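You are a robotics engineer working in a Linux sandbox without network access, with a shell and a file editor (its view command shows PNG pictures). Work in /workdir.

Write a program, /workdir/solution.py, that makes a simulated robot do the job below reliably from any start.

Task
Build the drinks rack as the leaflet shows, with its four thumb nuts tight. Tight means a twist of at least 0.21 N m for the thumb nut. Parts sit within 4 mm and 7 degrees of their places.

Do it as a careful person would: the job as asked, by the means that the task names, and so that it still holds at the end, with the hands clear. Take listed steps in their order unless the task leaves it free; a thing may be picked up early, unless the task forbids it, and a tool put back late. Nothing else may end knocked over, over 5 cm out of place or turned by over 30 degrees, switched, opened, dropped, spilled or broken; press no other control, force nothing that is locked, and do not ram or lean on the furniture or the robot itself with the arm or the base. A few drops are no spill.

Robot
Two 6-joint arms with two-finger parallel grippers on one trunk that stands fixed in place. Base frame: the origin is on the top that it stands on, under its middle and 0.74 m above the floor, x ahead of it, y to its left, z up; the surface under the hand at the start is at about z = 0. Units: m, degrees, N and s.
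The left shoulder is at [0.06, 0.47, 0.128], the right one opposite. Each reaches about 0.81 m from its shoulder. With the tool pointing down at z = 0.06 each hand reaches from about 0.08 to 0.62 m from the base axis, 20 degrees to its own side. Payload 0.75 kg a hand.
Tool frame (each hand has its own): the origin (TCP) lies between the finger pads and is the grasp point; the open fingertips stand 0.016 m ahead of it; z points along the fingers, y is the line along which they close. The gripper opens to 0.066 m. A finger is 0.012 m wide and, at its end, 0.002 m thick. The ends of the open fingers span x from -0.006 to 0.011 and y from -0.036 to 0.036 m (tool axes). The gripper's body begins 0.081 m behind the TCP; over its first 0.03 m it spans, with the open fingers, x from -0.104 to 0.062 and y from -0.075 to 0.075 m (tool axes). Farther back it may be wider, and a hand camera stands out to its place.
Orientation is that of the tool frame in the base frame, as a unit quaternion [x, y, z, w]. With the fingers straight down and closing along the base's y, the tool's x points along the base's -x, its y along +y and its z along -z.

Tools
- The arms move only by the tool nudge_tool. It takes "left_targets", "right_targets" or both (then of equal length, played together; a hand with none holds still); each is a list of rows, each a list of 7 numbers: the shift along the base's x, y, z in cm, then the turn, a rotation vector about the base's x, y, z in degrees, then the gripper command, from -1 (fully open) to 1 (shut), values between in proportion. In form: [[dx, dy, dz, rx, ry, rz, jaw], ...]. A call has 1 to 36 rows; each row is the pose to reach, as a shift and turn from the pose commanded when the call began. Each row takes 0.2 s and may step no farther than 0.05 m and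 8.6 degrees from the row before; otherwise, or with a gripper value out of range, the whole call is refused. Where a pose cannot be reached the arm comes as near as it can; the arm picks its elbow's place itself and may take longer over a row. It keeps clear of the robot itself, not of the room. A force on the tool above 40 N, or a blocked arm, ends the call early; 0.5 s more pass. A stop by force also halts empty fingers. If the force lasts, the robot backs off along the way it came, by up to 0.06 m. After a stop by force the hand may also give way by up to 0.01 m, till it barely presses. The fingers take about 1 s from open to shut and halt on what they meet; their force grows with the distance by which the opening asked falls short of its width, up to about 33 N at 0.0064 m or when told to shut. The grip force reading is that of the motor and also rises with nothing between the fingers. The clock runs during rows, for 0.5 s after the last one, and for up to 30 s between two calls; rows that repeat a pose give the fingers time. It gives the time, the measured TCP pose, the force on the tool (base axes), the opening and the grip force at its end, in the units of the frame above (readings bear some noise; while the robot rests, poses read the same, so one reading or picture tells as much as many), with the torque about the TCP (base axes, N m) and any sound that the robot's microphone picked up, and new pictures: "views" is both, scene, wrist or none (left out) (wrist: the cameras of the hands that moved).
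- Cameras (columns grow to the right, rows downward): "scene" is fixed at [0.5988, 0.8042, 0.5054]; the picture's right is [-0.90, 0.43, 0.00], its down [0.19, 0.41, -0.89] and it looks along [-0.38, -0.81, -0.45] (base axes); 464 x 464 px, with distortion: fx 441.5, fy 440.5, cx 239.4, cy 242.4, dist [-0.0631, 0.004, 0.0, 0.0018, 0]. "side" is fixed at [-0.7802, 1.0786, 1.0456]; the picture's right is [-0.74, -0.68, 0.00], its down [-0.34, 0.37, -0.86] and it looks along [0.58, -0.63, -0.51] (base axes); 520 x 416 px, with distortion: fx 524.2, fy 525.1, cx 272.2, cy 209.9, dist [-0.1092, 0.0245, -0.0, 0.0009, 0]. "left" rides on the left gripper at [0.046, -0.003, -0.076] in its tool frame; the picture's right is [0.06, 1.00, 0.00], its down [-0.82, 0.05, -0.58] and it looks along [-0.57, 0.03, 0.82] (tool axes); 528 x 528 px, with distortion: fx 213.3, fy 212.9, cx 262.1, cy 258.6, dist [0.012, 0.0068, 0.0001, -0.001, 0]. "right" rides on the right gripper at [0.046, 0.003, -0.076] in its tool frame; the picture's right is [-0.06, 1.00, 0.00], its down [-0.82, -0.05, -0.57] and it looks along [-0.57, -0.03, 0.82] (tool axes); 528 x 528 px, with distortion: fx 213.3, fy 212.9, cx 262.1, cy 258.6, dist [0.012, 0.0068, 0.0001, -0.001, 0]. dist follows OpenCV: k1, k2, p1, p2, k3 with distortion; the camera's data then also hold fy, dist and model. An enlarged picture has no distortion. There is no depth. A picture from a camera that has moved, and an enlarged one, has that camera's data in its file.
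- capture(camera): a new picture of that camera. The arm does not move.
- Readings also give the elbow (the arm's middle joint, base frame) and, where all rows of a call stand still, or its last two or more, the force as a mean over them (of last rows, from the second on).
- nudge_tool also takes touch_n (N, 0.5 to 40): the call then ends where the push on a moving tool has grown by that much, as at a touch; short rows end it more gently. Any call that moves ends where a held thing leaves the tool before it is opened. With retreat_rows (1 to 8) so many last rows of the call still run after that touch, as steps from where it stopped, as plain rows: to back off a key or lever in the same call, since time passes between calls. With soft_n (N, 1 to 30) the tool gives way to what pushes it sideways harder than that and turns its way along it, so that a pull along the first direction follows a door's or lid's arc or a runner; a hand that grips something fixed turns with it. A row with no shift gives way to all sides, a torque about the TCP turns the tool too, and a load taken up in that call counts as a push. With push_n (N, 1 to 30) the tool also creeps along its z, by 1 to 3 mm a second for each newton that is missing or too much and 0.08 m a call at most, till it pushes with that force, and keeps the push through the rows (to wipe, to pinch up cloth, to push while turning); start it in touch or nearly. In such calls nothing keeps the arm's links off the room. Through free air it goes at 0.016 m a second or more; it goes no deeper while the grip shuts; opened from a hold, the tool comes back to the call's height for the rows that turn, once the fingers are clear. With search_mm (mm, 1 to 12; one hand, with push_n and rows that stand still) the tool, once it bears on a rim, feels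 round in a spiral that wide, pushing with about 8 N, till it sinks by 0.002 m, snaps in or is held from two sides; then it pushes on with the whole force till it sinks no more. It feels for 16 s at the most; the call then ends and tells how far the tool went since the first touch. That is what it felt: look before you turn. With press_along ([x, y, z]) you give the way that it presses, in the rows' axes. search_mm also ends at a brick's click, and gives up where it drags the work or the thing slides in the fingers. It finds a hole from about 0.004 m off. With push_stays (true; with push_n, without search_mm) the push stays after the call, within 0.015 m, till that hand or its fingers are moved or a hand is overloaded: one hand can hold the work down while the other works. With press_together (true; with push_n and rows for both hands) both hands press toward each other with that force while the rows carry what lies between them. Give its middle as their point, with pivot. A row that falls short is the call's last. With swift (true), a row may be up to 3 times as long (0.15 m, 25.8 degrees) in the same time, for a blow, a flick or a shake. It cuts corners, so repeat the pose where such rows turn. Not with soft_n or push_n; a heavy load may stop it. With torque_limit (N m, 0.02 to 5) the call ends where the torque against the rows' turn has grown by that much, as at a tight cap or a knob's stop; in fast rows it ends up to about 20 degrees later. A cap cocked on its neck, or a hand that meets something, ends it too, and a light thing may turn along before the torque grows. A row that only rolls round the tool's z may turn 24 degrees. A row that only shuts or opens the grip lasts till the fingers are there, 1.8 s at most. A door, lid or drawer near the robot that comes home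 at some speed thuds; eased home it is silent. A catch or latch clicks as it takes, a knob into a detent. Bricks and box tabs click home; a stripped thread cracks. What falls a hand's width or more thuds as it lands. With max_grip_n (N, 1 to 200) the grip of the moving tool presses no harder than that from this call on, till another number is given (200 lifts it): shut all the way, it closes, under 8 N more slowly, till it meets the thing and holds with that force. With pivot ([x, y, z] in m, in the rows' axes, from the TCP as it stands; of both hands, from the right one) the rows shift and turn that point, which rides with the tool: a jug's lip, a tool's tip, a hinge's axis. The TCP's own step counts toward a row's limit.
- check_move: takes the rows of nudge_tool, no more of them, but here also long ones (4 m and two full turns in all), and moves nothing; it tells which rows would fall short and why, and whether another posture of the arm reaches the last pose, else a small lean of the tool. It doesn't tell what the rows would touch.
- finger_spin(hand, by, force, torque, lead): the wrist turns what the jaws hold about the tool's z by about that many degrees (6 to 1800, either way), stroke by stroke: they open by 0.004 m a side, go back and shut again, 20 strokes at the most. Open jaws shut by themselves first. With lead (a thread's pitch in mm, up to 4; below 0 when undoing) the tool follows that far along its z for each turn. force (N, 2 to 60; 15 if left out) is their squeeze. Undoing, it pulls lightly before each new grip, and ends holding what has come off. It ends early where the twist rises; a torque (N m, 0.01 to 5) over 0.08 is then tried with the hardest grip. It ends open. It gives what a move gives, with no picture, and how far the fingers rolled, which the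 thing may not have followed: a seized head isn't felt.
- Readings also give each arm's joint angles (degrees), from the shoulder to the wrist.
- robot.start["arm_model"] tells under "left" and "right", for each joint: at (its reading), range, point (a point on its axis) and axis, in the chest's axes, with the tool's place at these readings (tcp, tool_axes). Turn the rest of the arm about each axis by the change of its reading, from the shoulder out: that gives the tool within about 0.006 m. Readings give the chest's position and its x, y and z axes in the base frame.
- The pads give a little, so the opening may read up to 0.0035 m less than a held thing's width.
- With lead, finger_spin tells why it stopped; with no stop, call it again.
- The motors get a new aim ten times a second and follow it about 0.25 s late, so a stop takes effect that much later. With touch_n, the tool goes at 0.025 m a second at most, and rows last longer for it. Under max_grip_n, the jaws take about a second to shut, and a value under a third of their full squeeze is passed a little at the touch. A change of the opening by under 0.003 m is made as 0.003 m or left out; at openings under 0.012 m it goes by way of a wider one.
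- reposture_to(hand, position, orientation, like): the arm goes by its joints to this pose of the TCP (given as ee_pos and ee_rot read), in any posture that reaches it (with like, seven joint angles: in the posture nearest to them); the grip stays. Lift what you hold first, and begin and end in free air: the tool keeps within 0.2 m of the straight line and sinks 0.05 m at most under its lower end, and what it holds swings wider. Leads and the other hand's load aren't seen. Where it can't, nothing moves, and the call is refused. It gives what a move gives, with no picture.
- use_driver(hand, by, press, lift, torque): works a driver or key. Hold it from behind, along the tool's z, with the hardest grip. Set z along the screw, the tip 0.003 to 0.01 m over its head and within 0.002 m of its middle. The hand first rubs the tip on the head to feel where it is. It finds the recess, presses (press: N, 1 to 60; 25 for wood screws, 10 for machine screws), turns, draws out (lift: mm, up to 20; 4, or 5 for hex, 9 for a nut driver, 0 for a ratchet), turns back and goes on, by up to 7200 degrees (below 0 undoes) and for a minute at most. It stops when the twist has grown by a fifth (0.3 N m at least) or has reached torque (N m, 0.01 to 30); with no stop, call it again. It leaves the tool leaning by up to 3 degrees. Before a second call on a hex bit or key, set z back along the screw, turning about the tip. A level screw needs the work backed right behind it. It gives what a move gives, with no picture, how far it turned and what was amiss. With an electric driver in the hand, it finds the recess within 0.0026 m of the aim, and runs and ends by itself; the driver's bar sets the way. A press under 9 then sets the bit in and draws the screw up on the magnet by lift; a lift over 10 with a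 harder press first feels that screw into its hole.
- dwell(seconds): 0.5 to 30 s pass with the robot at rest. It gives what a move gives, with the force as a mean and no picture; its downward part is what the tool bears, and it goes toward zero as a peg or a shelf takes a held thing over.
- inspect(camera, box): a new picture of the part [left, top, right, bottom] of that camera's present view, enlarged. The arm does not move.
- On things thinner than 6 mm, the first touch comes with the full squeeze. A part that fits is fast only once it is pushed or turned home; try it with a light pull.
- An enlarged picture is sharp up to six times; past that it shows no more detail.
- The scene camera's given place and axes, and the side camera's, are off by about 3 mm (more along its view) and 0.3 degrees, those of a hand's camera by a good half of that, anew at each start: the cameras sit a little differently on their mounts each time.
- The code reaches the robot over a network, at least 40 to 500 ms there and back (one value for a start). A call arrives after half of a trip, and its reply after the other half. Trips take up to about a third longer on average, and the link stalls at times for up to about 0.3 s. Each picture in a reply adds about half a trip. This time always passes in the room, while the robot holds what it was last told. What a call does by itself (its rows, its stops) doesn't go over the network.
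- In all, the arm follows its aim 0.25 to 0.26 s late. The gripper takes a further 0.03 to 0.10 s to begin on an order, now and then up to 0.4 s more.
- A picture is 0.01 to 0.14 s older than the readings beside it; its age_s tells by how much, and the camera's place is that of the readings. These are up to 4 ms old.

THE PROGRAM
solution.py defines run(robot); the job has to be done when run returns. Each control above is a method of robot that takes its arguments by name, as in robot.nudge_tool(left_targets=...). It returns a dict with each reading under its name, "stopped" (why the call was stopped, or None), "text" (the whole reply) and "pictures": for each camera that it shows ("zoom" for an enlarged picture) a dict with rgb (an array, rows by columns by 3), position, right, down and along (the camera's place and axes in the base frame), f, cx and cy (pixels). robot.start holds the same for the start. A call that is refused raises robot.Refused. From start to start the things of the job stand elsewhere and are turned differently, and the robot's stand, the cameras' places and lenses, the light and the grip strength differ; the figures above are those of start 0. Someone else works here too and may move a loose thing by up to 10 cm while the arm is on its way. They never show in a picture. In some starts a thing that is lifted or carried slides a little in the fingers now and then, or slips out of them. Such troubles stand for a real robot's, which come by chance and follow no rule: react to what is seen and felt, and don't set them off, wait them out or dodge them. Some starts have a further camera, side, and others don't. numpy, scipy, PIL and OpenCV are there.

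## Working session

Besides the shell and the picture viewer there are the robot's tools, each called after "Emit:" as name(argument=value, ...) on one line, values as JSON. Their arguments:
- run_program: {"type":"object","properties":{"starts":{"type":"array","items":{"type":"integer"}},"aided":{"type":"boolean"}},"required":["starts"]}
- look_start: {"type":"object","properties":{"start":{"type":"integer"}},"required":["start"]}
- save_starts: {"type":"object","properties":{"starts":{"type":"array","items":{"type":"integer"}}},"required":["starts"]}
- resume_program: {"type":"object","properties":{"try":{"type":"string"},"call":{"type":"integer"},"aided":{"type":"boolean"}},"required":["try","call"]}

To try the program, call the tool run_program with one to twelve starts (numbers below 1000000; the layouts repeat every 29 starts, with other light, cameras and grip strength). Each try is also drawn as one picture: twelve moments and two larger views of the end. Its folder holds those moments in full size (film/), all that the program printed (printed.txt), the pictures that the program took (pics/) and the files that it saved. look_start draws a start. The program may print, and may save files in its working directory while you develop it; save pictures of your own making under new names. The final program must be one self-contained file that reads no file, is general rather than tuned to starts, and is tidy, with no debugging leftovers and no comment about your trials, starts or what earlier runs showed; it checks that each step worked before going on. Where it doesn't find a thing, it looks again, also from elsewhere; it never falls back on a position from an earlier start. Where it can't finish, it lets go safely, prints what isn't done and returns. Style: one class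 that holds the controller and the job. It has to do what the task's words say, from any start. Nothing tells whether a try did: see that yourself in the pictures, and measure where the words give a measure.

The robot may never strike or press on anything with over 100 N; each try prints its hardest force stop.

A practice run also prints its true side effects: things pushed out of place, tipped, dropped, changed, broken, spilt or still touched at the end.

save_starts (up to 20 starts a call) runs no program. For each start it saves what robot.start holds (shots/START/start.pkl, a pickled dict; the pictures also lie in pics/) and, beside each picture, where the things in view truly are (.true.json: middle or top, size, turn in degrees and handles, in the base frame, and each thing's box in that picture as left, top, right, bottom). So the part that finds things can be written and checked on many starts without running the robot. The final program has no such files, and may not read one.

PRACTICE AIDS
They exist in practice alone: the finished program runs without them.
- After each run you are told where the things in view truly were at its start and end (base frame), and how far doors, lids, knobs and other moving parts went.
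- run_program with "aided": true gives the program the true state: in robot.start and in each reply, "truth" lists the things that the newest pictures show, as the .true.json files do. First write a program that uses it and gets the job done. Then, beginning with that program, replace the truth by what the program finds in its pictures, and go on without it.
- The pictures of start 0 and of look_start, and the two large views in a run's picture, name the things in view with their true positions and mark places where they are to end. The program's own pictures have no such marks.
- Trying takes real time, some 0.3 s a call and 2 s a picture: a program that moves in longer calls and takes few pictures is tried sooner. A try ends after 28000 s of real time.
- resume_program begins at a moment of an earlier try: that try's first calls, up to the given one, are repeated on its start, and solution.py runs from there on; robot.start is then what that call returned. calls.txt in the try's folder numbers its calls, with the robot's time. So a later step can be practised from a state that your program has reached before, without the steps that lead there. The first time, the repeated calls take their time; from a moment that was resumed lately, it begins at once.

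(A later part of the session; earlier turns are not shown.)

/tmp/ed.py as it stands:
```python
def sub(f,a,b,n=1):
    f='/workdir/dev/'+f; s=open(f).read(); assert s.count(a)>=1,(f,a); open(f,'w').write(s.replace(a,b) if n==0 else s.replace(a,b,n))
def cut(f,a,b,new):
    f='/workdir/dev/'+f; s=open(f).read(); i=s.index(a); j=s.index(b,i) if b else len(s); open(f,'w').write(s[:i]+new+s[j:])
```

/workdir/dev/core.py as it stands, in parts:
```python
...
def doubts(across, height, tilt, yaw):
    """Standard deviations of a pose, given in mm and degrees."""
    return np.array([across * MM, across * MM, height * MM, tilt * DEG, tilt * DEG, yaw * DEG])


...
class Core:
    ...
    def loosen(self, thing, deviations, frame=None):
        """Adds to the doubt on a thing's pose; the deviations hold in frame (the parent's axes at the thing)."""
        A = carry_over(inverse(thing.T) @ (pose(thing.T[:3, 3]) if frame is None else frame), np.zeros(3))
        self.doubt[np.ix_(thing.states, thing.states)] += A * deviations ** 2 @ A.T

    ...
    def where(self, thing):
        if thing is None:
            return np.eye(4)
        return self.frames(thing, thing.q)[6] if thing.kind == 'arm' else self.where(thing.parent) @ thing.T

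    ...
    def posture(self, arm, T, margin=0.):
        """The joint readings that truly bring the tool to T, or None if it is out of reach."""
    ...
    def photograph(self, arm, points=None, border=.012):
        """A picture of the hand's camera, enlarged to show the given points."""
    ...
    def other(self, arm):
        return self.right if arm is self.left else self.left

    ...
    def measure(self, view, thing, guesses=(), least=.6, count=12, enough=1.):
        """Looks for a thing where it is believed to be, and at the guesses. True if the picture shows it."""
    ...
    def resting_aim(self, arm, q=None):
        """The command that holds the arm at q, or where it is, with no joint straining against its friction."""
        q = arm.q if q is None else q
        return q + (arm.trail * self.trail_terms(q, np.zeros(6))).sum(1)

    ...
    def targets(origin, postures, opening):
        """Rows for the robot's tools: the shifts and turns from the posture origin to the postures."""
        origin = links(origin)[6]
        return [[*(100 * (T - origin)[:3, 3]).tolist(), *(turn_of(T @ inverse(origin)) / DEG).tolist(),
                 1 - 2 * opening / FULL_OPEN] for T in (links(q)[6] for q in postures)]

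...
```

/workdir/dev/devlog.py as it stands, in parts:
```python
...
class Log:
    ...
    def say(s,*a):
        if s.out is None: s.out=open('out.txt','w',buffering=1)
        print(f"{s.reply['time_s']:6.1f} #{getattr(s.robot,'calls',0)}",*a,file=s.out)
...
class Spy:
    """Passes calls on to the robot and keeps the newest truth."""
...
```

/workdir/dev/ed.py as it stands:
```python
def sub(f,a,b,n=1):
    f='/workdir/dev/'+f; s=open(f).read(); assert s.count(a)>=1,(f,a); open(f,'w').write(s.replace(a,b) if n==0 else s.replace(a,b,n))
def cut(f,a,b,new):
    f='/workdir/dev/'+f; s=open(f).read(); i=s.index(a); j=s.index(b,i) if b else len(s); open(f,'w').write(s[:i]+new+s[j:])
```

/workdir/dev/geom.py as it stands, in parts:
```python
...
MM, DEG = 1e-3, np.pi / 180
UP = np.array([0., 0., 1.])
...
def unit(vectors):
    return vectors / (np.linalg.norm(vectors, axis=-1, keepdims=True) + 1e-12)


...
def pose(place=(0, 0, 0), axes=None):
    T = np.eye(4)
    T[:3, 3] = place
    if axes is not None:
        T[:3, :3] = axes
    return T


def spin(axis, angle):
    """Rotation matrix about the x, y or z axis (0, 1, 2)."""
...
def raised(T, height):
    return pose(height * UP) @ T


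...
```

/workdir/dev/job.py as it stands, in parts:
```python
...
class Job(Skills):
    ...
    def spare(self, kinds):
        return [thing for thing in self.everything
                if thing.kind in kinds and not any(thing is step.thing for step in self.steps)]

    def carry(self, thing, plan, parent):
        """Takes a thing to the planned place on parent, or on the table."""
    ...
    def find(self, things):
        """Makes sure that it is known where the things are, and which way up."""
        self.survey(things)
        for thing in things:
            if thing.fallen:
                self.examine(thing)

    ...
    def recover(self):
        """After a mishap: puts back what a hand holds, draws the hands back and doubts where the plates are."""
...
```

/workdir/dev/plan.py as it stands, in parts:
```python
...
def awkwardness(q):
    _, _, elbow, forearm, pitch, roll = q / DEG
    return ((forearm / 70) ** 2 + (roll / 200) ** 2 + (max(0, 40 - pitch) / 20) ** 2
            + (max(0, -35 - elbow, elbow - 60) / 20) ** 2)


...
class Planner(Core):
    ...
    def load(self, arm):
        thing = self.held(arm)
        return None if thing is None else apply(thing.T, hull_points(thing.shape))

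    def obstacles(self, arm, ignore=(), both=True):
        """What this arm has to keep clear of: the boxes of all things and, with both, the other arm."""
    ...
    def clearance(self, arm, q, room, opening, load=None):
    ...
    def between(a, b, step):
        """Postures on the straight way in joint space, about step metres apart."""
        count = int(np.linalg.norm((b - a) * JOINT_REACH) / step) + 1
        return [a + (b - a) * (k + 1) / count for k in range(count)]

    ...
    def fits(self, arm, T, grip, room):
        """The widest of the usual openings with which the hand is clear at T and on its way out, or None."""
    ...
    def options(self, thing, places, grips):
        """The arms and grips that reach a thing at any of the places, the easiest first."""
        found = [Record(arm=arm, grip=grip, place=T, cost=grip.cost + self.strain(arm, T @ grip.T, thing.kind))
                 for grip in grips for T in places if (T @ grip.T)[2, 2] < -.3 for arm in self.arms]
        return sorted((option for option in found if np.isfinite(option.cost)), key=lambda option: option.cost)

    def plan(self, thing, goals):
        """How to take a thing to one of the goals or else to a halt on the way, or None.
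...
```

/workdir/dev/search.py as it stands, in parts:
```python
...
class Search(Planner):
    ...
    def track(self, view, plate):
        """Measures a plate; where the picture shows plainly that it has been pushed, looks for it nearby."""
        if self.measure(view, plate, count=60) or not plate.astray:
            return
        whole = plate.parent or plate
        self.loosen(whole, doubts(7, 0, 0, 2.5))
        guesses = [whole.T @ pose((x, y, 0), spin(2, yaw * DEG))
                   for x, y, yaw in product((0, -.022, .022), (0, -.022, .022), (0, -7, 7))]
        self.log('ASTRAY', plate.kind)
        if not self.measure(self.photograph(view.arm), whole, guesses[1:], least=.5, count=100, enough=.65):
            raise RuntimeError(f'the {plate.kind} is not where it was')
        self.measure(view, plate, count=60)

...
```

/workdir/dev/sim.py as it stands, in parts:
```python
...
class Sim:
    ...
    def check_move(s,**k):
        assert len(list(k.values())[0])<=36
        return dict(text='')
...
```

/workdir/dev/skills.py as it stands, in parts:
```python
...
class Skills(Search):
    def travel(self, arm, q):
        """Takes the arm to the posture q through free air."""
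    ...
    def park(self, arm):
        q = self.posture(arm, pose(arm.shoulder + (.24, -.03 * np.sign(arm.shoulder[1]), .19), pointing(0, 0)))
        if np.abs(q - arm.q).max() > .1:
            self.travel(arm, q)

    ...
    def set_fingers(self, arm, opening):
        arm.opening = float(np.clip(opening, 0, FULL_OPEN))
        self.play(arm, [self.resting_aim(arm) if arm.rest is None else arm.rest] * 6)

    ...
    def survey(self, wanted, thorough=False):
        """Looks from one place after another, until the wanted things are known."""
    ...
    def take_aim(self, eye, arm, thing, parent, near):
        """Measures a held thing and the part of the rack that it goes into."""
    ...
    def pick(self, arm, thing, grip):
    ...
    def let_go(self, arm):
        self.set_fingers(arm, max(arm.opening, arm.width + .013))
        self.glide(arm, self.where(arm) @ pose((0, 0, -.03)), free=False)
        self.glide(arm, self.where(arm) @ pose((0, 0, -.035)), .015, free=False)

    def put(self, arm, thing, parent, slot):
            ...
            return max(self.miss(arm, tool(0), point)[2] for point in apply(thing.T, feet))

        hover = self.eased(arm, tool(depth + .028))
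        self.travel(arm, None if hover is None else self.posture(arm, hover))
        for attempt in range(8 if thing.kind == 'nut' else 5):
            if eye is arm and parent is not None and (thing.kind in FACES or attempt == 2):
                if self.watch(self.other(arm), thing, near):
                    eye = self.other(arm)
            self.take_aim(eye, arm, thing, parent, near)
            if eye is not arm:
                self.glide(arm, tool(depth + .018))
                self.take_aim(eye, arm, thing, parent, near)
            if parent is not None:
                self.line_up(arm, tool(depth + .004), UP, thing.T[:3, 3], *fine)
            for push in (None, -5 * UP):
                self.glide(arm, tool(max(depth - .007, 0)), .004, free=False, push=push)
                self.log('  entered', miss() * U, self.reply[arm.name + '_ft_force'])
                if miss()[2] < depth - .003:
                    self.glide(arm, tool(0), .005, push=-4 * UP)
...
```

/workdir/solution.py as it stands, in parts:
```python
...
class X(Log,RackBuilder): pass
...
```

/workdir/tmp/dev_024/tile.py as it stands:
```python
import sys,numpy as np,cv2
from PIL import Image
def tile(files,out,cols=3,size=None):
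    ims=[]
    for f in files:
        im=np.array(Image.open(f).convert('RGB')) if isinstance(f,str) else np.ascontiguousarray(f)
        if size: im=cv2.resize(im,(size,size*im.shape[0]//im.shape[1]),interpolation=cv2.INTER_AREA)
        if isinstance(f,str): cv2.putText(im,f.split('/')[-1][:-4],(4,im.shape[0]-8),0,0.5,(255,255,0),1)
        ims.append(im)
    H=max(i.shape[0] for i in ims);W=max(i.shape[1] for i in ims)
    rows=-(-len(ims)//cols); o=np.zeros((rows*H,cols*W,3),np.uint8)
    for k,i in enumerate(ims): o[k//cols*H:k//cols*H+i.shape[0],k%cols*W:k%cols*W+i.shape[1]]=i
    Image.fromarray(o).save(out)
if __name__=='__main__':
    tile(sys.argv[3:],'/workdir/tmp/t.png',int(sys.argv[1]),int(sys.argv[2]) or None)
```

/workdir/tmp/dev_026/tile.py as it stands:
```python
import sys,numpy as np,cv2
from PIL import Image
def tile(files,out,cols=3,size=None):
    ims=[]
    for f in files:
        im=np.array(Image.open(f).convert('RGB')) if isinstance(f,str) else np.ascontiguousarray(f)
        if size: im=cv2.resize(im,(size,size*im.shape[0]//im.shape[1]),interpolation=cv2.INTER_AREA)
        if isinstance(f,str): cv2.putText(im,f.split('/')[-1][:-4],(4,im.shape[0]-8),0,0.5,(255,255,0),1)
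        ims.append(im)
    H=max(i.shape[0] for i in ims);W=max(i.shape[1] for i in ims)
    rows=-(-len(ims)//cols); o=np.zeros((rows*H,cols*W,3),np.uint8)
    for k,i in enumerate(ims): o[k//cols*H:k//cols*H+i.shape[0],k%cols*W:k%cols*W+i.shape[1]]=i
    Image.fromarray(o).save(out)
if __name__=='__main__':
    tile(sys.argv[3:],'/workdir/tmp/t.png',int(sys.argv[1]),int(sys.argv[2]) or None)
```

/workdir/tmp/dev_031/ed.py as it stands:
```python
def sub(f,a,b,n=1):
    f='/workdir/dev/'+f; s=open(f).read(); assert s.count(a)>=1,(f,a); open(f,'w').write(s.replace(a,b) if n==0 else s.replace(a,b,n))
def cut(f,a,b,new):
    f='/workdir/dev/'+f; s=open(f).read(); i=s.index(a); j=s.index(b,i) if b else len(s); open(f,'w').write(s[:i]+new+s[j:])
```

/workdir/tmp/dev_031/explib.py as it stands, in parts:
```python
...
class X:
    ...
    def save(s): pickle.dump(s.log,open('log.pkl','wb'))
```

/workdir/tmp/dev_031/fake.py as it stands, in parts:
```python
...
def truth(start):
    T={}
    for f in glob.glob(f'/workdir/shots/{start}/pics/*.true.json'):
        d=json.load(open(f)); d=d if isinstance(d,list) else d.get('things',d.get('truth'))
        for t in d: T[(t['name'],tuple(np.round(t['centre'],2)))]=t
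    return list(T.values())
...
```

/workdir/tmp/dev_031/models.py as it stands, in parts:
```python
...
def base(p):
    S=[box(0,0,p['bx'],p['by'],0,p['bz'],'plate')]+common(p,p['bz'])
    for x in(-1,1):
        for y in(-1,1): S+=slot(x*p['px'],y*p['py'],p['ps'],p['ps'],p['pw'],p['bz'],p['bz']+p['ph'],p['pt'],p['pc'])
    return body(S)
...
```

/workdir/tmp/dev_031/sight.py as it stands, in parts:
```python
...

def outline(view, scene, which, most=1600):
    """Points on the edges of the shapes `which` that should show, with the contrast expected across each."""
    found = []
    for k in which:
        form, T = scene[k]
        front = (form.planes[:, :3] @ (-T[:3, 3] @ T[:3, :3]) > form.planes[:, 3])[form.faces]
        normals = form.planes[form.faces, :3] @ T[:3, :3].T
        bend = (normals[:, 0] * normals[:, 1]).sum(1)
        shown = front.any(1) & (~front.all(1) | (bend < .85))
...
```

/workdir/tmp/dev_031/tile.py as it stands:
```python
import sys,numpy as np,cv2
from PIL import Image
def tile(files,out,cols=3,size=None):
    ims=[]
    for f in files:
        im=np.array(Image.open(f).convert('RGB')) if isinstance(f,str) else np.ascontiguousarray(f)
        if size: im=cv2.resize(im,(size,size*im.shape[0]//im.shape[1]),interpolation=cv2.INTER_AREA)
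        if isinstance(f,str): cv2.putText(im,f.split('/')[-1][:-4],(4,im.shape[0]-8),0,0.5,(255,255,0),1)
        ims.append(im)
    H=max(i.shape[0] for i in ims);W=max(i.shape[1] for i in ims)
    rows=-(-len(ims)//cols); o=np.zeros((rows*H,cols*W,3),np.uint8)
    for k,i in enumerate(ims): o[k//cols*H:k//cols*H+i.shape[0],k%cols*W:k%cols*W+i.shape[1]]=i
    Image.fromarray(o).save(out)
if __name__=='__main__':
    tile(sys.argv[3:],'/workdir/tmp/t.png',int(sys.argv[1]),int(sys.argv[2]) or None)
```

View /workdir/tmp/t.png

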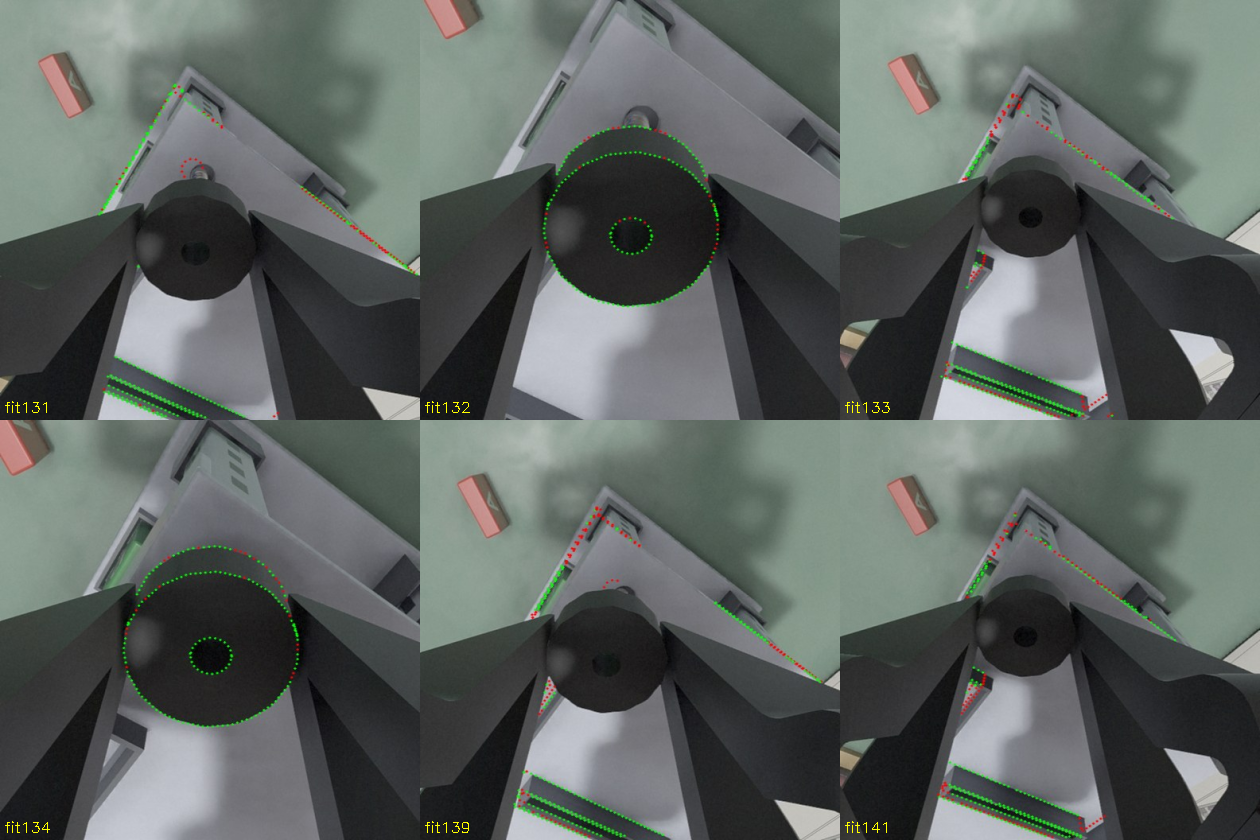

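```bash
cd /workdir/dev; python3 - <<'E'
import fake,numpy as np
for k in range(29):
    for t in fake.truth(k):
        if 'tag' in t['name']:
            c=np.array(t['centre'][:2]); d=min(np.hypot(*(c-(.06,.47))),np.hypot(*(c-(.06,-.47)))); f=np.hypot(*c)
            if d<.175 or f<.15: print(k,t['name'],c,t['yaw'],'ped',round(d,3),'foot',round(f,3))
E
awk '$2=="#885",$2=="#910"' ../runs/034_start6/out.txt | cut -c1-140 | head -14; sed -n '886,896p' ../runs/034_start6/calls.txt | cut -c1-200; grep -rh "body" ../runs/0[23]*/out.txt | cut -c1-400 | sort | uniq | head -8
```

```text
0 green bay tag [0.064 0.087] 23.0 ped 0.383 foot 0.108
1 blue bay tag [0.126 0.002] 57.0 ped 0.473 foot 0.126
2 orange bay tag [ 0.121 -0.029] 97.0 ped 0.445 foot 0.124
2 green bay tag [0.088 0.069] -104.0 ped 0.402 foot 0.112
3 green bay tag [0.141 0.044] -127.0 ped 0.434 foot 0.148
5 red bay tag [ 0.13  -0.367] 141.0 ped 0.125 foot 0.389
6 yellow bay tag [0.055 0.353] -31.0 ped 0.117 foot 0.357
7 purple bay tag [ 0.119 -0.327] 87.0 ped 0.155 foot 0.348
8 green bay tag [0.201 0.434] 31.0 ped 0.146 foot 0.478
9 red bay tag [ 0.143 -0.034] -9.0 ped 0.444 foot 0.147
10 blue bay tag [ 0.112 -0.062] -41.0 ped 0.411 foot 0.128
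11 blue bay tag [ 0.007 -0.09 ] 58.0 ped 0.384 foot 0.09
15 red bay tag [0.108 0.027] -92.0 ped 0.446 foot 0.111
15 orange bay tag [ 0.084 -0.312] 161.0 ped 0.16 foot 0.323
15 yellow bay tag [ 0.127 -0.078] -87.0 ped 0.398 foot 0.149
16 purple bay tag [ 0.17  -0.348] 49.0 ped 0.164 foot 0.387
17 orange bay tag [ 0.123 -0.001] -8.0 ped 0.473 foot 0.123
17 yellow bay tag [0.087 0.059] 157.0 ped 0.412 foot 0.105
18 blue bay tag [ 0.198 -0.462] 124.0 ped 0.138 foot 0.503
20 orange bay tag [ 0.042 -0.109] 91.0 ped 0.361 foot 0.117
22 orange bay tag [0.085 0.004] 178.0 ped 0.467 foot 0.085
22 blue bay tag [ 0.016 -0.323] -60.0 ped 0.153 foot 0.323
23 orange bay tag [0.128 0.035] 39.0 ped 0.44 foot 0.133
24 purple bay tag [ 0.126 -0.044] -172.0 ped 0.431 foot 0.133
25 blue bay tag [ 0.218 -0.512] -158.0 ped 0.163 foot 0.556
26 yellow bay tag [0.102 0.059] -12.0 ped 0.413 foot 0.118
28 orange bay tag [ 0.08  -0.328] -11.0 ped 0.143 foot 0.338
28 yellow bay tag [ 0.137 -0.055] 121.0 ped 0.422 foot 0.148
1503.1 #885 PLAN nut right right tilt 0 0.028 0.0 False [109.67  -0.21  -1.22] [ 363.18 -214.84  177.95]
1521.9 #888   pic188 right nut score 0.88 n 140 surprise 1.4 [-0.25  0.32  0.61 -0.68  0.88 -1.69] 
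1524.7 #890   pic189 right nut score 0.77 n 146 surprise 0.9 [-0.16  0.29 -0.01 -0.23 -1.11  0.91] 
1529.0 #893   REPLY right None ["right hand out of reach, approached as far as the arm can: row 1 (row 1: the arm would meet the robot's bod
1530.9 #894 TROUBLE the hand was stopped on its way
1536.5 #910 PLAN nut right right tilt 0 0.028 0.1 False [109.95   0.31  -1.38] [ 363.19 -215.    177.92]
886 1515.4 s nudge_tool
887 1521.9 s nudge_tool
888 1522.3 s inspect
889 1524.7 s nudge_tool
890 1525.2 s inspect
891 1526.8 s nudge_tool
892 1527.9 s nudge_tool
893 1529.0 s nudge_tool
894 1530.9 s dwell
895 1533.2 s nudge_tool
896 1535.0 s nudge_tool
   9.7 #4 {'stopped': None, 'text': "right hand would fall short: row 10 (row 10: the arm would meet the robot's body; short by 0.01 m and 0.0 degrees; no clear posture reaches the last pose from here; it does with the tool turned by [-4.0, 14.0, -2.0] degrees about the base axes)", 'right hand would fall short': "row 10 (row 10: the arm would meet the robot's body; short by 0.01 m and 0.0 degrees
  94.5 #51   REPLY left None ["left hand out of reach, approached as far as the arm can: row 6 (row 6: the arm would meet the robot's body; short by 0.004 m and 0.0 degrees)"]
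  99.4 #56   REPLY left None ["left hand out of reach, approached as far as the arm can: row 1 (row 1: the arm would meet the robot's body; short by 0.005 m and 1.0 degrees)"]
 102.0 #58   REPLY left None ["left hand out of reach, approached as far as the arm can: row 1 (row 1: the arm would meet the robot's body; short by 0.007 m and 0.0 degrees)"]
1427.4 #1025   REPLY left None ["left hand out of reach, approached as far as the arm can: row 2 (row 2: the arm would meet the robot's body; short by 0.005 m and 0.0 degrees)"]
1429.9 #1027   REPLY left None ["left hand out of reach, approached as far as the arm can: row 1 (row 1: the arm would meet the robot's body; short by 0.009 m and 1.0 degrees)"]
1432.4 #1029   REPLY left None ["left hand out of reach, approached as far as the arm can: row 1 (row 1: the arm would meet the robot's body; short by 0.011 m and 1.0 degrees)"]
1434.9 #1031   REPLY left None ["left hand out of reach, approached as far as the arm can: row 1 (row 1: the arm would meet the robot's body; short by 0.011 m and 1.0 degrees)"]
```

```bash
cd /workdir/dev; ls ../runs/034_start6/pics | sed -n '255,275p' | tr '\n' ' '; ls ../runs/034_start6/pics | wc -l; cat rs.py | head -32; sed -n '557,561p' ../runs/034_start6/calls.txt
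```

```text
1510_zoom.json 1510_zoom.png 1511_zoom.json 1511_zoom.png 1517_zoom.json 1517_zoom.png 1518_zoom.json 1518_zoom.png 1519_zoom.json 1519_zoom.png 1523_zoom.json 1523_zoom.png 1527_zoom.json 1527_zoom.png 1529_zoom.json 1529_zoom.png 152_zoom.json 152_zoom.png 1537_zoom.json 1537_zoom.png 1539_zoom.json 582
import os; os.environ['OMP_NUM_THREADS']='1'
from devlog import *
from search import *
import fake,sys
class Rb:
    def inspect(s,camera,box): return dict(pictures=dict(zoom=s.pic))
class X(Log,Search):
    save_fits=False
    def say(s,*a):
        if s.loud: print(*a)
def replay(k,loud=False):
    r=Rb(); r.start,kept=pickle.load(open(f'/workdir/runs/016_start{k}/kept.pkl','rb')); s=X(r); s.loud=loud; s.furnish()
    s.base,s.deck,s.tray=[s.new_thing(n) for n in('base','deck','tray')]
    for kd,P in(('divider',TRAY_DIVIDERS),('post',TRAY_POSTS),('sign',[(0,0)])):
        for p in P: s.new_thing(kd,pose(np.r_[p,8]*MM),doubts(.5,.1,.3,.5),s.tray)
    views=[]; when={}
    for i,e in enumerate(kept):
        for a,q in zip(s.arms,e['q']): a.q=q
        r.pic=e['pic']; v=s.photograph(getattr(s,e['arm'])); views.append(v); s.say('VIEW',i)
        for t in(s.base,s.deck,s.tray):
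            if t.T is not None: s.measure(v,t,count=100)
        s.find_plates(v,s.sort_colours(v))
        for t in(s.base,s.deck,s.tray):
            if t.T is not None: when.setdefault(t.kind,i)
    return s,views,when
if __name__=='__main__':
  for k in map(int,sys.argv[2:]):
    t0=time.time(); s,views,when=replay(k,sys.argv[1]=='v'); tr=fake.truth(k)
    sg=np.array([t for t in tr if 'sign' in t['name']][0]['centre']); dk=[t for t in tr if 'deck' in t['name']][0]
    def e(t,p,yaw=0): return None if t.T is None else np.r_[(t.T[:2,3]-p[:2])*1000,(np.degrees(np.arctan2(t.T[1,0],t.T[0,0]))-yaw+180)%360-180].round(1)
    pickle.dump((s.everything,s.arms,s.doubt,views),open(f'/workdir/tmp/sv{k}.pkl','wb'))
    print(k,round(time.time()-t0,1),when,e(s.base,sg+[-.045,.325,0]),e(s.tray,sg),e(s.deck,np.array(dk['centre']),dk['yaw']+90))
557 999.0 s inspect
558 1005.5 s nudge_tool
559 1005.9 s inspect
560 1006.9 s inspect
561 1008.5 s nudge_tool
```

View /workdir/tmp/t.png

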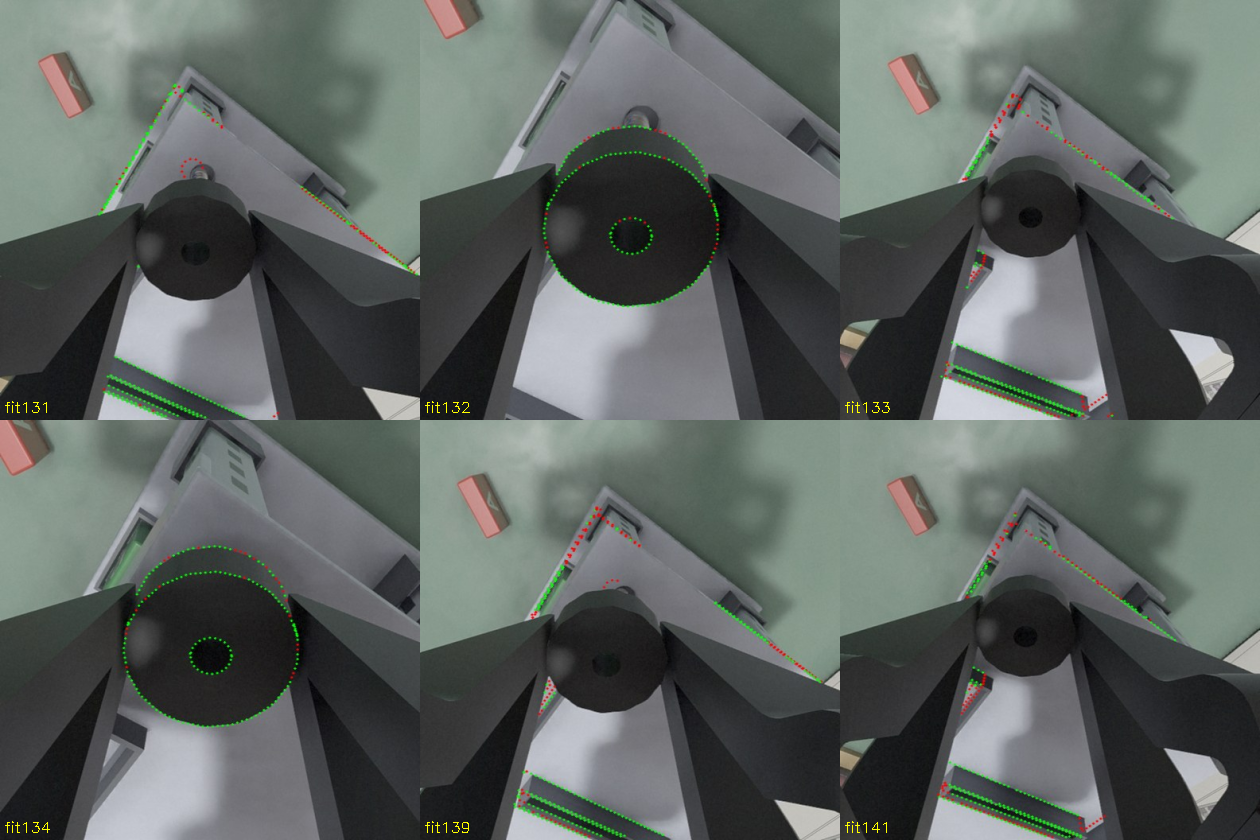

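```bash
cd /workdir/dev; python3 - <<'E'
from ed import *
sub('replay.py',"""    b=f'/workdir/runs/{s.run}/pics/{n:03d}_zoom';""","""    D=f'/workdir/runs/{s.run}/'; calls=[int(l.split()[0]) for l in open(D+'calls.txt') if l.split()[-1]=='inspect']
    b=D+'pics/'+sorted((f[:-5] for f in os.listdir(D+'pics') if f.endswith('zoom.json')),key=lambda f:int(f.split('_')[0]))[calls.index(n)]
   """)
E
python3 t_.py; python3 tile.py 2 528 ../tmp/a0.png ../tmp/a1.png
```

```text
  pic128 left nut score 0.88 n 178 surprise 1.0 [-0.    0.71  0.67 -0.53 -0.1   0.21] 
  pic129 left deck score 0.71 n 308 surprise 2.2 [-0.04 -0.21 -1.36 -0.13 -0.42  0.65] 
  pic128 left nut score 0.88 n 178 surprise 1.0 [-0.    0.71  0.67 -0.53 -0.1   0.21] 
  pic129 left base score 0.62 n 220 surprise 0.8 [ 0.08  0.36  0.4  -0.05 -0.07  0.09] 
  pic129 left deck score 0.65 n 303 surprise 1.7 [ 0.39  0.09 -0.17 -0.1  -0.04  0.18] 
```

View /workdir/tmp/t.png

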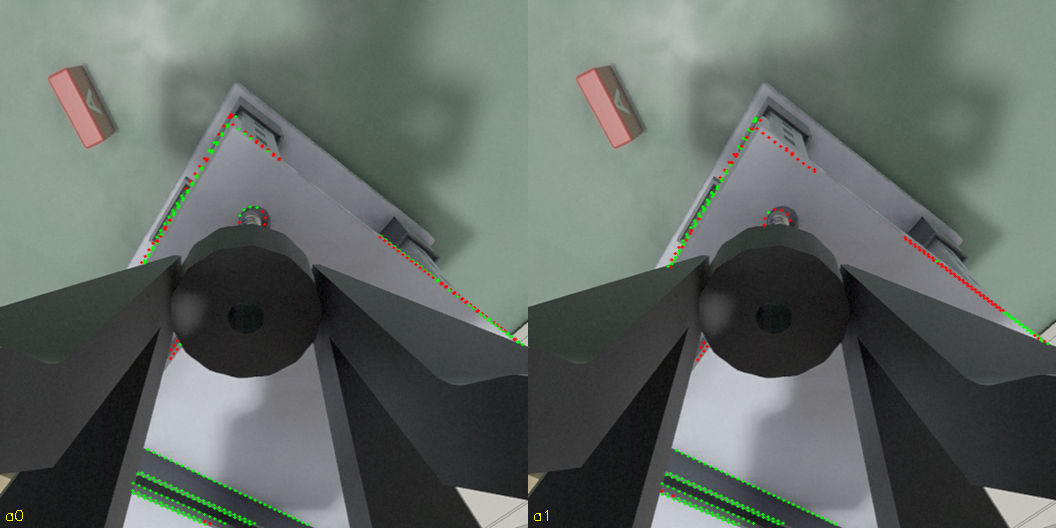

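```bash
cd /workdir/dev; python3 - <<'E'
from ed import *
sub('search.py','''        if self.measure(view, plate, count=60) or not plate.astray:
            return
        whole = plate.parent or plate
''','''        whole = plate.parent or plate
        if whole is not plate:
            self.measure(view, whole, least=.5, count=60)
        if self.measure(view, plate, count=60) or not plate.astray:
            return
''')
sub('sight.py','most=1600','most=2400')
sub('skills.py','''            self.take_aim(eye, arm, thing, parent, near)
            if eye is not arm:
''','''            if attempt in (2, 4) and parent is not None:
                self.loosen(self.base, doubts(2, 0, 0, .5))
                self.track(self.photograph(eye), parent)
            self.take_aim(eye, arm, thing, parent, near)
            if eye is not arm:
''')
E
cat > /tmp/tail.py <<'E'
def probe(s):
    th=[t for t in s.everything if t.kind=='yellow'][0]; L=s.left
    for a in s.arms: s.park(a)
    here=s.where(th); room=s.obstacles(L,[th],both=False); out=unit((here[:3,3]-L.shoulder)*[1,1,0])
    s.say(here[:3,3]*1000)
    def chk(poses,opening):
        qs=[s.posture(L,P) for P in poses]
        if any(q is None for q in qs): return 'noik'
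        rows=s.targets(L.aim,[s.resting_aim(L,q) for q in s.between(L.aim,qs[0],.12)[:-1]+qs],opening)
        return f'{len(rows)-len(qs)}+ '+s.robot.check_move(left_targets=rows)['text']
    n=0
    for o in s.options(th,[here],s.grips['yellow']):
        if o.arm is not L: continue
        T=here@o.grip.T; op=s.fits(L,T,o.grip,room)
        s.say('OPT',o.grip.tilt,o.grip.width,round(o.cost,1),op,s.posture(L,T)/DEG, round(s.clearance(L,s.posture(L,T),room,o.grip.width+.01),3))
        if op is None: continue
        n+=1
        if n>14: break
        first=pose(.1*out+.05*UP)@T
        s.say('   in',chk([first]+[pose(d*out)@T for d in (.02,.01,0,-.01,-.02)],op)[:500])
        s.say('   up',chk([first]+[T@pose((0,0,-d)) for d in (0,.03,.05,.07)],op)[:500])
        s.say('   lift',chk([first]+[raised(T,d) for d in (0,.02,.04)],op)[:400])
def drop(s,kind,k,place,flip):
    th=sorted(s.spare([kind]),key=lambda t:-t.T[1,3])[k]; here=s.where(th)
    os_=[o for o in s.options(th,[here],s.grips[kind]) if o.grip.tilt>=30 and s.fits(o.arm,here@o.grip.T,o.grip,s.obstacles(o.arm,[th],both=False))]
    o=os_[0]; arm=o.arm; s.park(s.other(arm)); th.errand=Record(arm=arm,parent=None,slot=here)
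    s.pick(arm,th,o.grip); room=s.obstacles(arm); best=[]
    for yaw,yaw2,z in product(range(0,360,15),range(0,360,30),(.04,.06,.09,.12,.16,.2,.25)):
        P=pose((*place,z),spin(2,yaw*DEG)@spin(0,flip*DEG)@spin(2,yaw2*DEG)); q=s.posture(arm,P@o.grip.T,3*DEG)
        if q is not None and s.clearance(arm,q,room,.06,s.load(arm))>.015: best.append((z*30+awkwardness(q)*.2,z,q))
    best.sort(key=lambda b:b[0]); s.say('DROP',kind,len(best),best[0][1]); s.travel(arm,best[0][2])
    arm.opening=.066
    try: s.set_fingers(arm,.066)
    except RuntimeError as e: s.say(e)
    s.let_go(arm); s.park(arm); s.peek(np.r_[place,0],f'drop{kind}{k}',40); return th
def stand(s,th,goal):
    for k in range(6):
        try:
            s.find([th]); s.say('STATE',th.T[:3,3]*1000,th.T[:3,2]); s.peek(th.T[:3,3],f'state_{th.kind}_{s.robot.calls}')
            if th.T[2,2]>.7: return
            t0=time.process_time(); plan=s.plan(th,[]); s.say('plan time',time.process_time()-t0,plan is not None)
            s.carry(th,plan,None)
        except s.troubles as e: s.say('TROUBLE',e); s.recover()
def run(robot):
    s=X(Spy(robot))
    try:
        s.survey(s.everything,thorough=True); s.save()
        if s.base.T[0,3]<.33: return probe(s)
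        th=drop(s,'nut',0,(.2,.3),170); s.save(); stand(s,th,None); s.save()
        th=drop(s,'green',0,(.25,.38),170); s.save(); stand(s,th,None); s.save()
    except Exception: s.say(traceback.format_exc())
E
python3 build.py debug /tmp/tail.py
```

```text
(no output)
```

Emit:
run_program(starts=[6,16], aided=true)

```text
start 6: the program ran to its end; ended at 118 s after 82 calls; force stops 0; side effects: none; picture: runs/035_start6/film.png
truly, at the start (base frame, m): upper deck middle [0.394, 0.258, 0.015], turned 5.0 degrees; rack post middle [0.445, -0.303, 0.091], turned -90.0 degrees; bay divider middle [0.245, -0.312, 0.033], turned -90.0 degrees; rack post middle [0.445, -0.361, 0.091], turned -90.0 degrees; bay divider middle [0.245, -0.364, 0.033], turned -90.0 degrees; rack post middle [0.445, -0.419, 0.091], turned -90.0 degrees; bay divider middle [0.245, -0.416, 0.033], turned -90.0 degrees; rack post middle [0.445, -0.477, 0.091], turned -90.0 degrees; bay divider middle [0.245, -0.468, 0.033], turned -90.0 degrees; red bay tag middle [0.174, 0.041, 0.015], turned -33.0 degrees; orange bay tag middle [0.023, -0.262, 0.015], turned -31.0 degrees; yellow bay tag middle [0.055, 0.353, 0.015], turned -31.0 degrees; green bay tag middle [0.124, -0.106, 0.015], turned 133.0 degrees; blue bay tag middle [0.182, -0.232, 0.015], turned -138.0 degrees; purple bay tag middle [0.201, -0.08, 0.015], turned 58.0 degrees; drinks sign middle [0.355, -0.39, 0.038], turned -90.0 degrees
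truly, at the end (base frame, m): upper deck middle [0.394, 0.258, 0.015], turned 5.0 degrees; rack post middle [0.445, -0.303, 0.091], turned -90.0 degrees; bay divider middle [0.245, -0.312, 0.033], turned -90.0 degrees; rack post middle [0.445, -0.361, 0.091], turned -90.0 degrees; bay divider middle [0.245, -0.364, 0.033], turned -90.0 degrees; rack post middle [0.445, -0.419, 0.091], turned -90.0 degrees; bay divider middle [0.245, -0.416, 0.033], turned -90.0 degrees; rack post middle [0.445, -0.477, 0.091], turned -90.0 degrees; bay divider middle [0.245, -0.468, 0.033], turned -90.0 degrees; red bay tag middle [0.174, 0.041, 0.015], turned -33.0 degrees; orange bay tag middle [0.023, -0.262, 0.015], turned -31.0 degrees; yellow bay tag middle [0.055, 0.353, 0.015], turned -31.0 degrees; green bay tag middle [0.124, -0.106, 0.015], turned 133.0 degrees; blue bay tag middle [0.182, -0.232, 0.015], turned -138.0 degrees; purple bay tag middle [0.201, -0.08, 0.015], turned 58.0 degrees; drinks sign middle [0.355, -0.39, 0.038], turned -90.0 degrees

start 16: the program ran to its end; ended at 74 s after 43 calls; force stops 0; side effects: none; picture: runs/035_start16/film.png
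truly, at the start (base frame, m): upper deck middle [0.369, 0.243, 0.015], turned 2.0 degrees; rack post middle [0.495, -0.303, 0.091], turned -90.0 degrees; bay divider middle [0.295, -0.312, 0.033], turned -90.0 degrees; rack post middle [0.495, -0.361, 0.091], turned -90.0 degrees; bay divider middle [0.295, -0.364, 0.033], turned -90.0 degrees; rack post middle [0.495, -0.419, 0.091], turned -90.0 degrees; bay divider middle [0.295, -0.416, 0.033], turned -90.0 degrees; rack post middle [0.495, -0.477, 0.091], turned -90.0 degrees; bay divider middle [0.295, -0.468, 0.033], turned -90.0 degrees; red bay tag middle [0.476, 0.065, 0.015], turned -175.0 degrees; orange bay tag middle [0.132, 0.155, 0.015], turned 176.0 degrees; yellow bay tag middle [0.476, -0.09, 0.015], turned -25.0 degrees; green bay tag middle [0.254, 0.401, 0.015], turned 76.0 degrees; blue bay tag middle [0.142, -0.091, 0.015], turned -96.0 degrees; purple bay tag middle [0.17, -0.348, 0.015], turned 49.0 degrees; drinks sign middle [0.405, -0.39, 0.038], turned -90.0 degrees
truly, at the end (base frame, m): upper deck middle [0.369, 0.243, 0.015], turned 2.0 degrees; rack post middle [0.495, -0.303, 0.091], turned -90.0 degrees; bay divider middle [0.295, -0.312, 0.033], turned -90.0 degrees; rack post middle [0.495, -0.361, 0.091], turned -90.0 degrees; bay divider middle [0.295, -0.364, 0.033], turned -90.0 degrees; rack post middle [0.495, -0.419, 0.091], turned -90.0 degrees; bay divider middle [0.295, -0.416, 0.033], turned -90.0 degrees; rack post middle [0.495, -0.477, 0.091], turned -90.0 degrees; bay divider middle [0.295, -0.468, 0.033], turned -90.0 degrees; red bay tag middle [0.476, 0.065, 0.015], turned -175.0 degrees; orange bay tag middle [0.132, 0.155, 0.015], turned 176.0 degrees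; yellow bay tag middle [0.476, -0.09, 0.015], turned -25.0 degrees; green bay tag middle [0.254, 0.401, 0.015], turned 76.0 degrees; blue bay tag middle [0.142, -0.091, 0.015], turned -96.0 degrees; purple bay tag middle [0.17, -0.348, 0.015], turned 49.0 degrees; drinks sign middle [0.405, -0.39, 0.038], turned -90.0 degrees
```

```bash
cd /workdir; sed -n '/SAVED/,$p' runs/035_start6/out.txt | sed "s/the arm would meet the robot's body/BODY/g; s/left hand would fall short//; s/ degrees//g" | cut -c8-260 | head -70; tail -8 runs/035_start16/out.txt
```

```text
#44 SAVED 44
#46 [ 57.93 352.24  -0.02]
#46 OPT -10 0.012 0.4 0.03 [-75.78 -27.17  69.2   -8.06  56.81 -40.6 ] 0.003
#47    in 6+ : row 8, 9, 10, 11, 12 (row 8: BODY; short by 0.026 m and 0.0; no clear posture reaches the last pose from here)
#48    up 6+ : row 8, 9, 10, 11 (row 8: BODY; short by 0.044 m and 0.0; no clear posture reaches the last pose from here; it does with the tool turned by [29.0, 8.0, -3.0] about the base axes)
#49    lift 6+ : row 8, 9, 10 (row 8: BODY; short by 0.044 m and 0.0; no clear posture reaches the last pose from here)
#49 OPT 0 0.012 0.5 None [-88.12 -34.03  72.45   0.63  53.21 -58.27] -0.013
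#49 OPT -20 0.012 0.5 0.03 [-67.32 -18.85  65.62 -13.2   61.55 -28.9 ] 0.005
#50    in 5+ : row 7, 8, 9, 10, 11 (row 7: BODY; short by 0.016 m and 0.0; no clear posture reaches the last pose from here)
#51    up 5+ : row 7, 8, 9, 10 (row 7: BODY; short by 0.036 m and 0.0; no clear posture reaches the last pose from here; it does with the tool turned by [12.0, -7.0, -5.0] about the base axes)
#52    lift 5+ : row 7, 8, 9 (row 7: BODY; short by 0.036 m and 0.0; no clear posture reaches the last pose from here)
#52 OPT 0 0.012 0.8 None [-91.03 -35.1   72.99   0.63  53.76 118.82] -0.016
#52 OPT 10 0.012 0.8 None [-77.82 -28.68  69.84  -8.28  57.45 137.41] -0.003
#52 OPT 10 0.012 0.8 None [-104.96  -38.19   74.88   12.93   53.1   -82.53] -0.018
#52 OPT -30 0.012 0.9 0.03 [-61.56  -9.99  61.87 -16.13  66.66 -21.15] 0.006
#53    in 5+ : row 7, 8, 9, 10, 11 (row 7: BODY; short by 0.012 m and 0.0; no clear posture reaches the last pose from here)
#54    up 5+ : row 7, 8, 9, 10 (row 7: BODY; short by 0.033 m and 0.0; no clear posture reaches the last pose from here; it does with the tool turned by [13.0, 5.0, -5.0] about the base axes)
#55    lift 5+ : row 7, 8, 9 (row 7: BODY; short by 0.033 m and 0.0; no clear posture reaches the last pose from here)
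#55 OPT -10 0.012 0.9 None [-108.63  -38.42   75.28   13.03   53.6    93.77] -0.018
#55 OPT 20 0.012 0.9 0.03 [-68.71 -20.54  66.32 -13.54  62.29 149.75] 0.005
#56    in 7+ : row 7, 8, 9, 10, 11, 12, 13 (row 7: joint 6 at its end (1 is at the shoulder); short by 0.012 m and 70.0; no clear posture reaches the last pose from here)
#57    up 7+ : row 7, 8, 9, 10, 11, 12 (row 7: joint 6 at its end (1 is at the shoulder); short by 0.012 m and 70.0; no clear posture reaches the last pose from here; it does with the tool turned by [12.0, -7.0, -5.0] about the base axes)
#58    lift 7+ : row 7, 8, 9, 10, 11 (row 7: joint 6 at its end (1 is at the shoulder); short by 0.012 m and 70.0; no clear posture reaches the last pose from here)
#58 OPT -10 0.036000000000000004 1.2 0.054000000000000006 [-97.12 -24.35  67.43   5.3   57.93  19.8 ] 0.003
#59    in 7+ : row 9, 10, 11, 12, 13 (row 9: BODY; short by 0.017 m and 0.0; no clear posture reaches the last pose from here)
#60    up 7+ : row 9, 10, 11, 12 (row 9: BODY; short by 0.035 m and 0.0; no clear posture reaches the last pose from here; it does with the tool turned by [15.0, 26.0, 6.0] about the base axes)
#61    lift 7+ : row 9, 10, 11 (row 9: BODY; short by 0.035 m and 0.0; no clear posture reaches the last pose from here)
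#61 OPT 30 0.012 1.3 0.03 [-62.51 -11.72  62.6  -16.48  67.46 157.91] 0.006
#62    in 6+ : row 6, 7, 8, 9, 10, 11, 12 (row 6: joint 6 at its end (1 is at the shoulder); short by 0.014 m and 70.0; no clear posture reaches the last pose from here)
#63    up 6+ : row 6, 7, 8, 9, 10, 11 (row 6: joint 6 at its end (1 is at the shoulder); short by 0.014 m and 70.0; no clear posture reaches the last pose from here; it does with the tool turned by [11.0, -6.0, -8.0] about the base axes)
#64    lift 6+ : row 6, 7, 8, 9, 10 (row 6: joint 6 at its end (1 is at the shoulder); short by 0.014 m and 70.0; no clear posture reaches the last pose from here)
#64 OPT -20 0.012 1.3 None [-128.02  -36.32   76.72   24.77   56.95   67.17] -0.018
#64 OPT 20 0.012 1.4 None [-124.36  -37.21   76.5    25.02   56.76 -109.15] -0.018
#64 OPT 0 0.036000000000000004 1.4 0.054000000000000006 [-90.4  -33.67  72.27   0.63  53.04  29.44] 0.001
#65    in 7+ : row 9, 10, 11, 12, 13 (row 9: BODY; short by 0.029 m and 0.0; no clear posture reaches the last pose from here)
#66    up 7+ : row 9, 10, 11, 12 (row 9: BODY; short by 0.045 m and 0.0; no clear posture reaches the last pose from here; it does with the tool turned by [15.0, 26.0, 1.0] about the base axes)
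#67    lift 7+ : row 9, 10, 11 (row 9: BODY; short by 0.045 m and 0.0; no clear posture reaches the last pose from here)
#67 OPT -20 0.036000000000000004 1.4 0.054000000000000006 [-101.34  -15.1    62.62    7.79   63.44   14.02] 0.005
#68    in 7+ : row 9, 10, 11, 12, 13 (row 9: BODY; short by 0.006 m and 0.0; no clear posture reaches the last pose from here)
#69    up 7+ : row 9, 10, 11, 12 (row 9: BODY; short by 0.026 m and 0.0; no clear posture reaches the last pose from here; it does with the tool turned by [7.0, 12.0, 5.0] about the base axes)
#70    lift 7+ : row 9, 10, 11 (row 9: BODY; short by 0.026 m and 0.0; no clear posture reaches the last pose from here)
#70 OPT -40 0.012 1.6 0.03 [-57.61  -1.01  58.07 -17.83  71.9  -15.83] 0.005
#71    in 5+ : row 7, 8, 9, 10, 11 (row 7: BODY; short by 0.006 m and 0.0; no clear posture reaches the last pose from here)
#72    up 5+ : row 7, 8, 9 (row 7: BODY; short by 0.031 m and 0.0; another posture of the arm reaches the last pose)
#73    lift 5+ : row 7, 8, 9 (row 7: BODY; short by 0.031 m and 0.0; no clear posture reaches the last pose from here)
#73 OPT 40 0.012 1.7 0.03 [-58.26  -2.73  58.8  -18.14  72.73 163.47] 0.005
#74    in 6+ : row 6, 7, 8, 9, 10, 11, 12 (row 6: joint 6 at its end (1 is at the shoulder); short by 0.013 m and 67.0; no clear posture reaches the last pose from here)
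#75    up 6+ : row 6, 7, 8, 9, 10, 11 (row 6: joint 6 at its end (1 is at the shoulder); short by 0.013 m and 67.0; another posture of the arm reaches the last pose)
#76    lift 6+ : row 6, 7, 8, 9, 10 (row 6: joint 6 at its end (1 is at the shoulder); short by 0.013 m and 67.0; no clear posture reaches the last pose from here)
#76 OPT 10 0.036000000000000004 1.8 None [-79.05 -42.98  76.71  -8.07  50.56  46.08] -0.003
#76 OPT -30 0.036000000000000004 1.9 0.054000000000000006 [-104.11   -6.07   57.91    9.18   69.2    10.34] 0.004
#77    in 7+ : row 10, 11, 12, 13 (row 10: BODY; short by 0.011 m and 0.0; no clear posture reaches the last pose from here)
#78    up 7+ : row 9, 10, 11 (row 9: BODY; short by 0.025 m and 0.0; another posture of the arm reaches the last pose)
#79    lift 7+ : row 9, 10, 11 (row 9: BODY; short by 0.025 m and 0.0; no clear posture reaches the last pose from here)
#79 OPT 10 0.036000000000000004 1.9 None [ -96.07  -26.18   68.35    5.45   58.77 -159.17] -0.021
#79 OPT 0 0.036000000000000004 2.0 None [ -88.66  -35.49   73.17    0.62   53.95 -148.8 ] -0.021
#79 OPT -50 0.012 2.4 None [-54.87   7.9   54.29 -18.84  77.18 -12.03] -0.001
#79 OPT -40 0.036000000000000004 2.5 0.054000000000000006 [-105.98    2.72   53.39   10.     75.06    7.85] 0.003
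#80    in 7+ : row 10, 11, 12, 13 (row 10: BODY; short by 0.009 m and 0.0; no clear posture reaches the last pose from here)
#81    up 7+ : row 9, 10 (row 9: BODY; short by 0.026 m and 0.0; another posture of the arm reaches the last pose)
#82    lift 7+ : row 9, 10, 11 (row 9: BODY; short by 0.026 m and 0.0; no clear posture reaches the last pose from here)
#82 OPT -50 0.036000000000000004 3.4 None [-107.27   11.27   49.08   10.53   80.92    6.09] -0.006
#82 OPT -60 0.012 3.5 None [-53.01  16.65  50.62 -19.5   82.5   -9.18] -0.021
#82 OPT -60 0.036000000000000004 4.4 None [-108.12   19.58   45.05   10.91   86.75    4.76] -0.021
#82 OPT -70 0.012 4.7 None [-51.8   25.19  47.09 -19.96  87.83  -6.91] -0.021
#82 OPT -70 0.036000000000000004 5.6 None [-108.66   27.65   41.32   11.21   92.5     3.69] -0.021
  73.4 #43 Traceback (most recent call last):
  File "solution.py", line 2102, in run
    th=drop(s,'nut',0,(.2,.3),170); s.save(); stand(s,th,None); s.save()
  File "solution.py", line 2079, in drop
    o=os_[0]; arm=o.arm; s.park(s.other(arm)); th.errand=Record(arm=arm,parent=None,slot=here)
      ~~~^^^
IndexError: list index out of range
```

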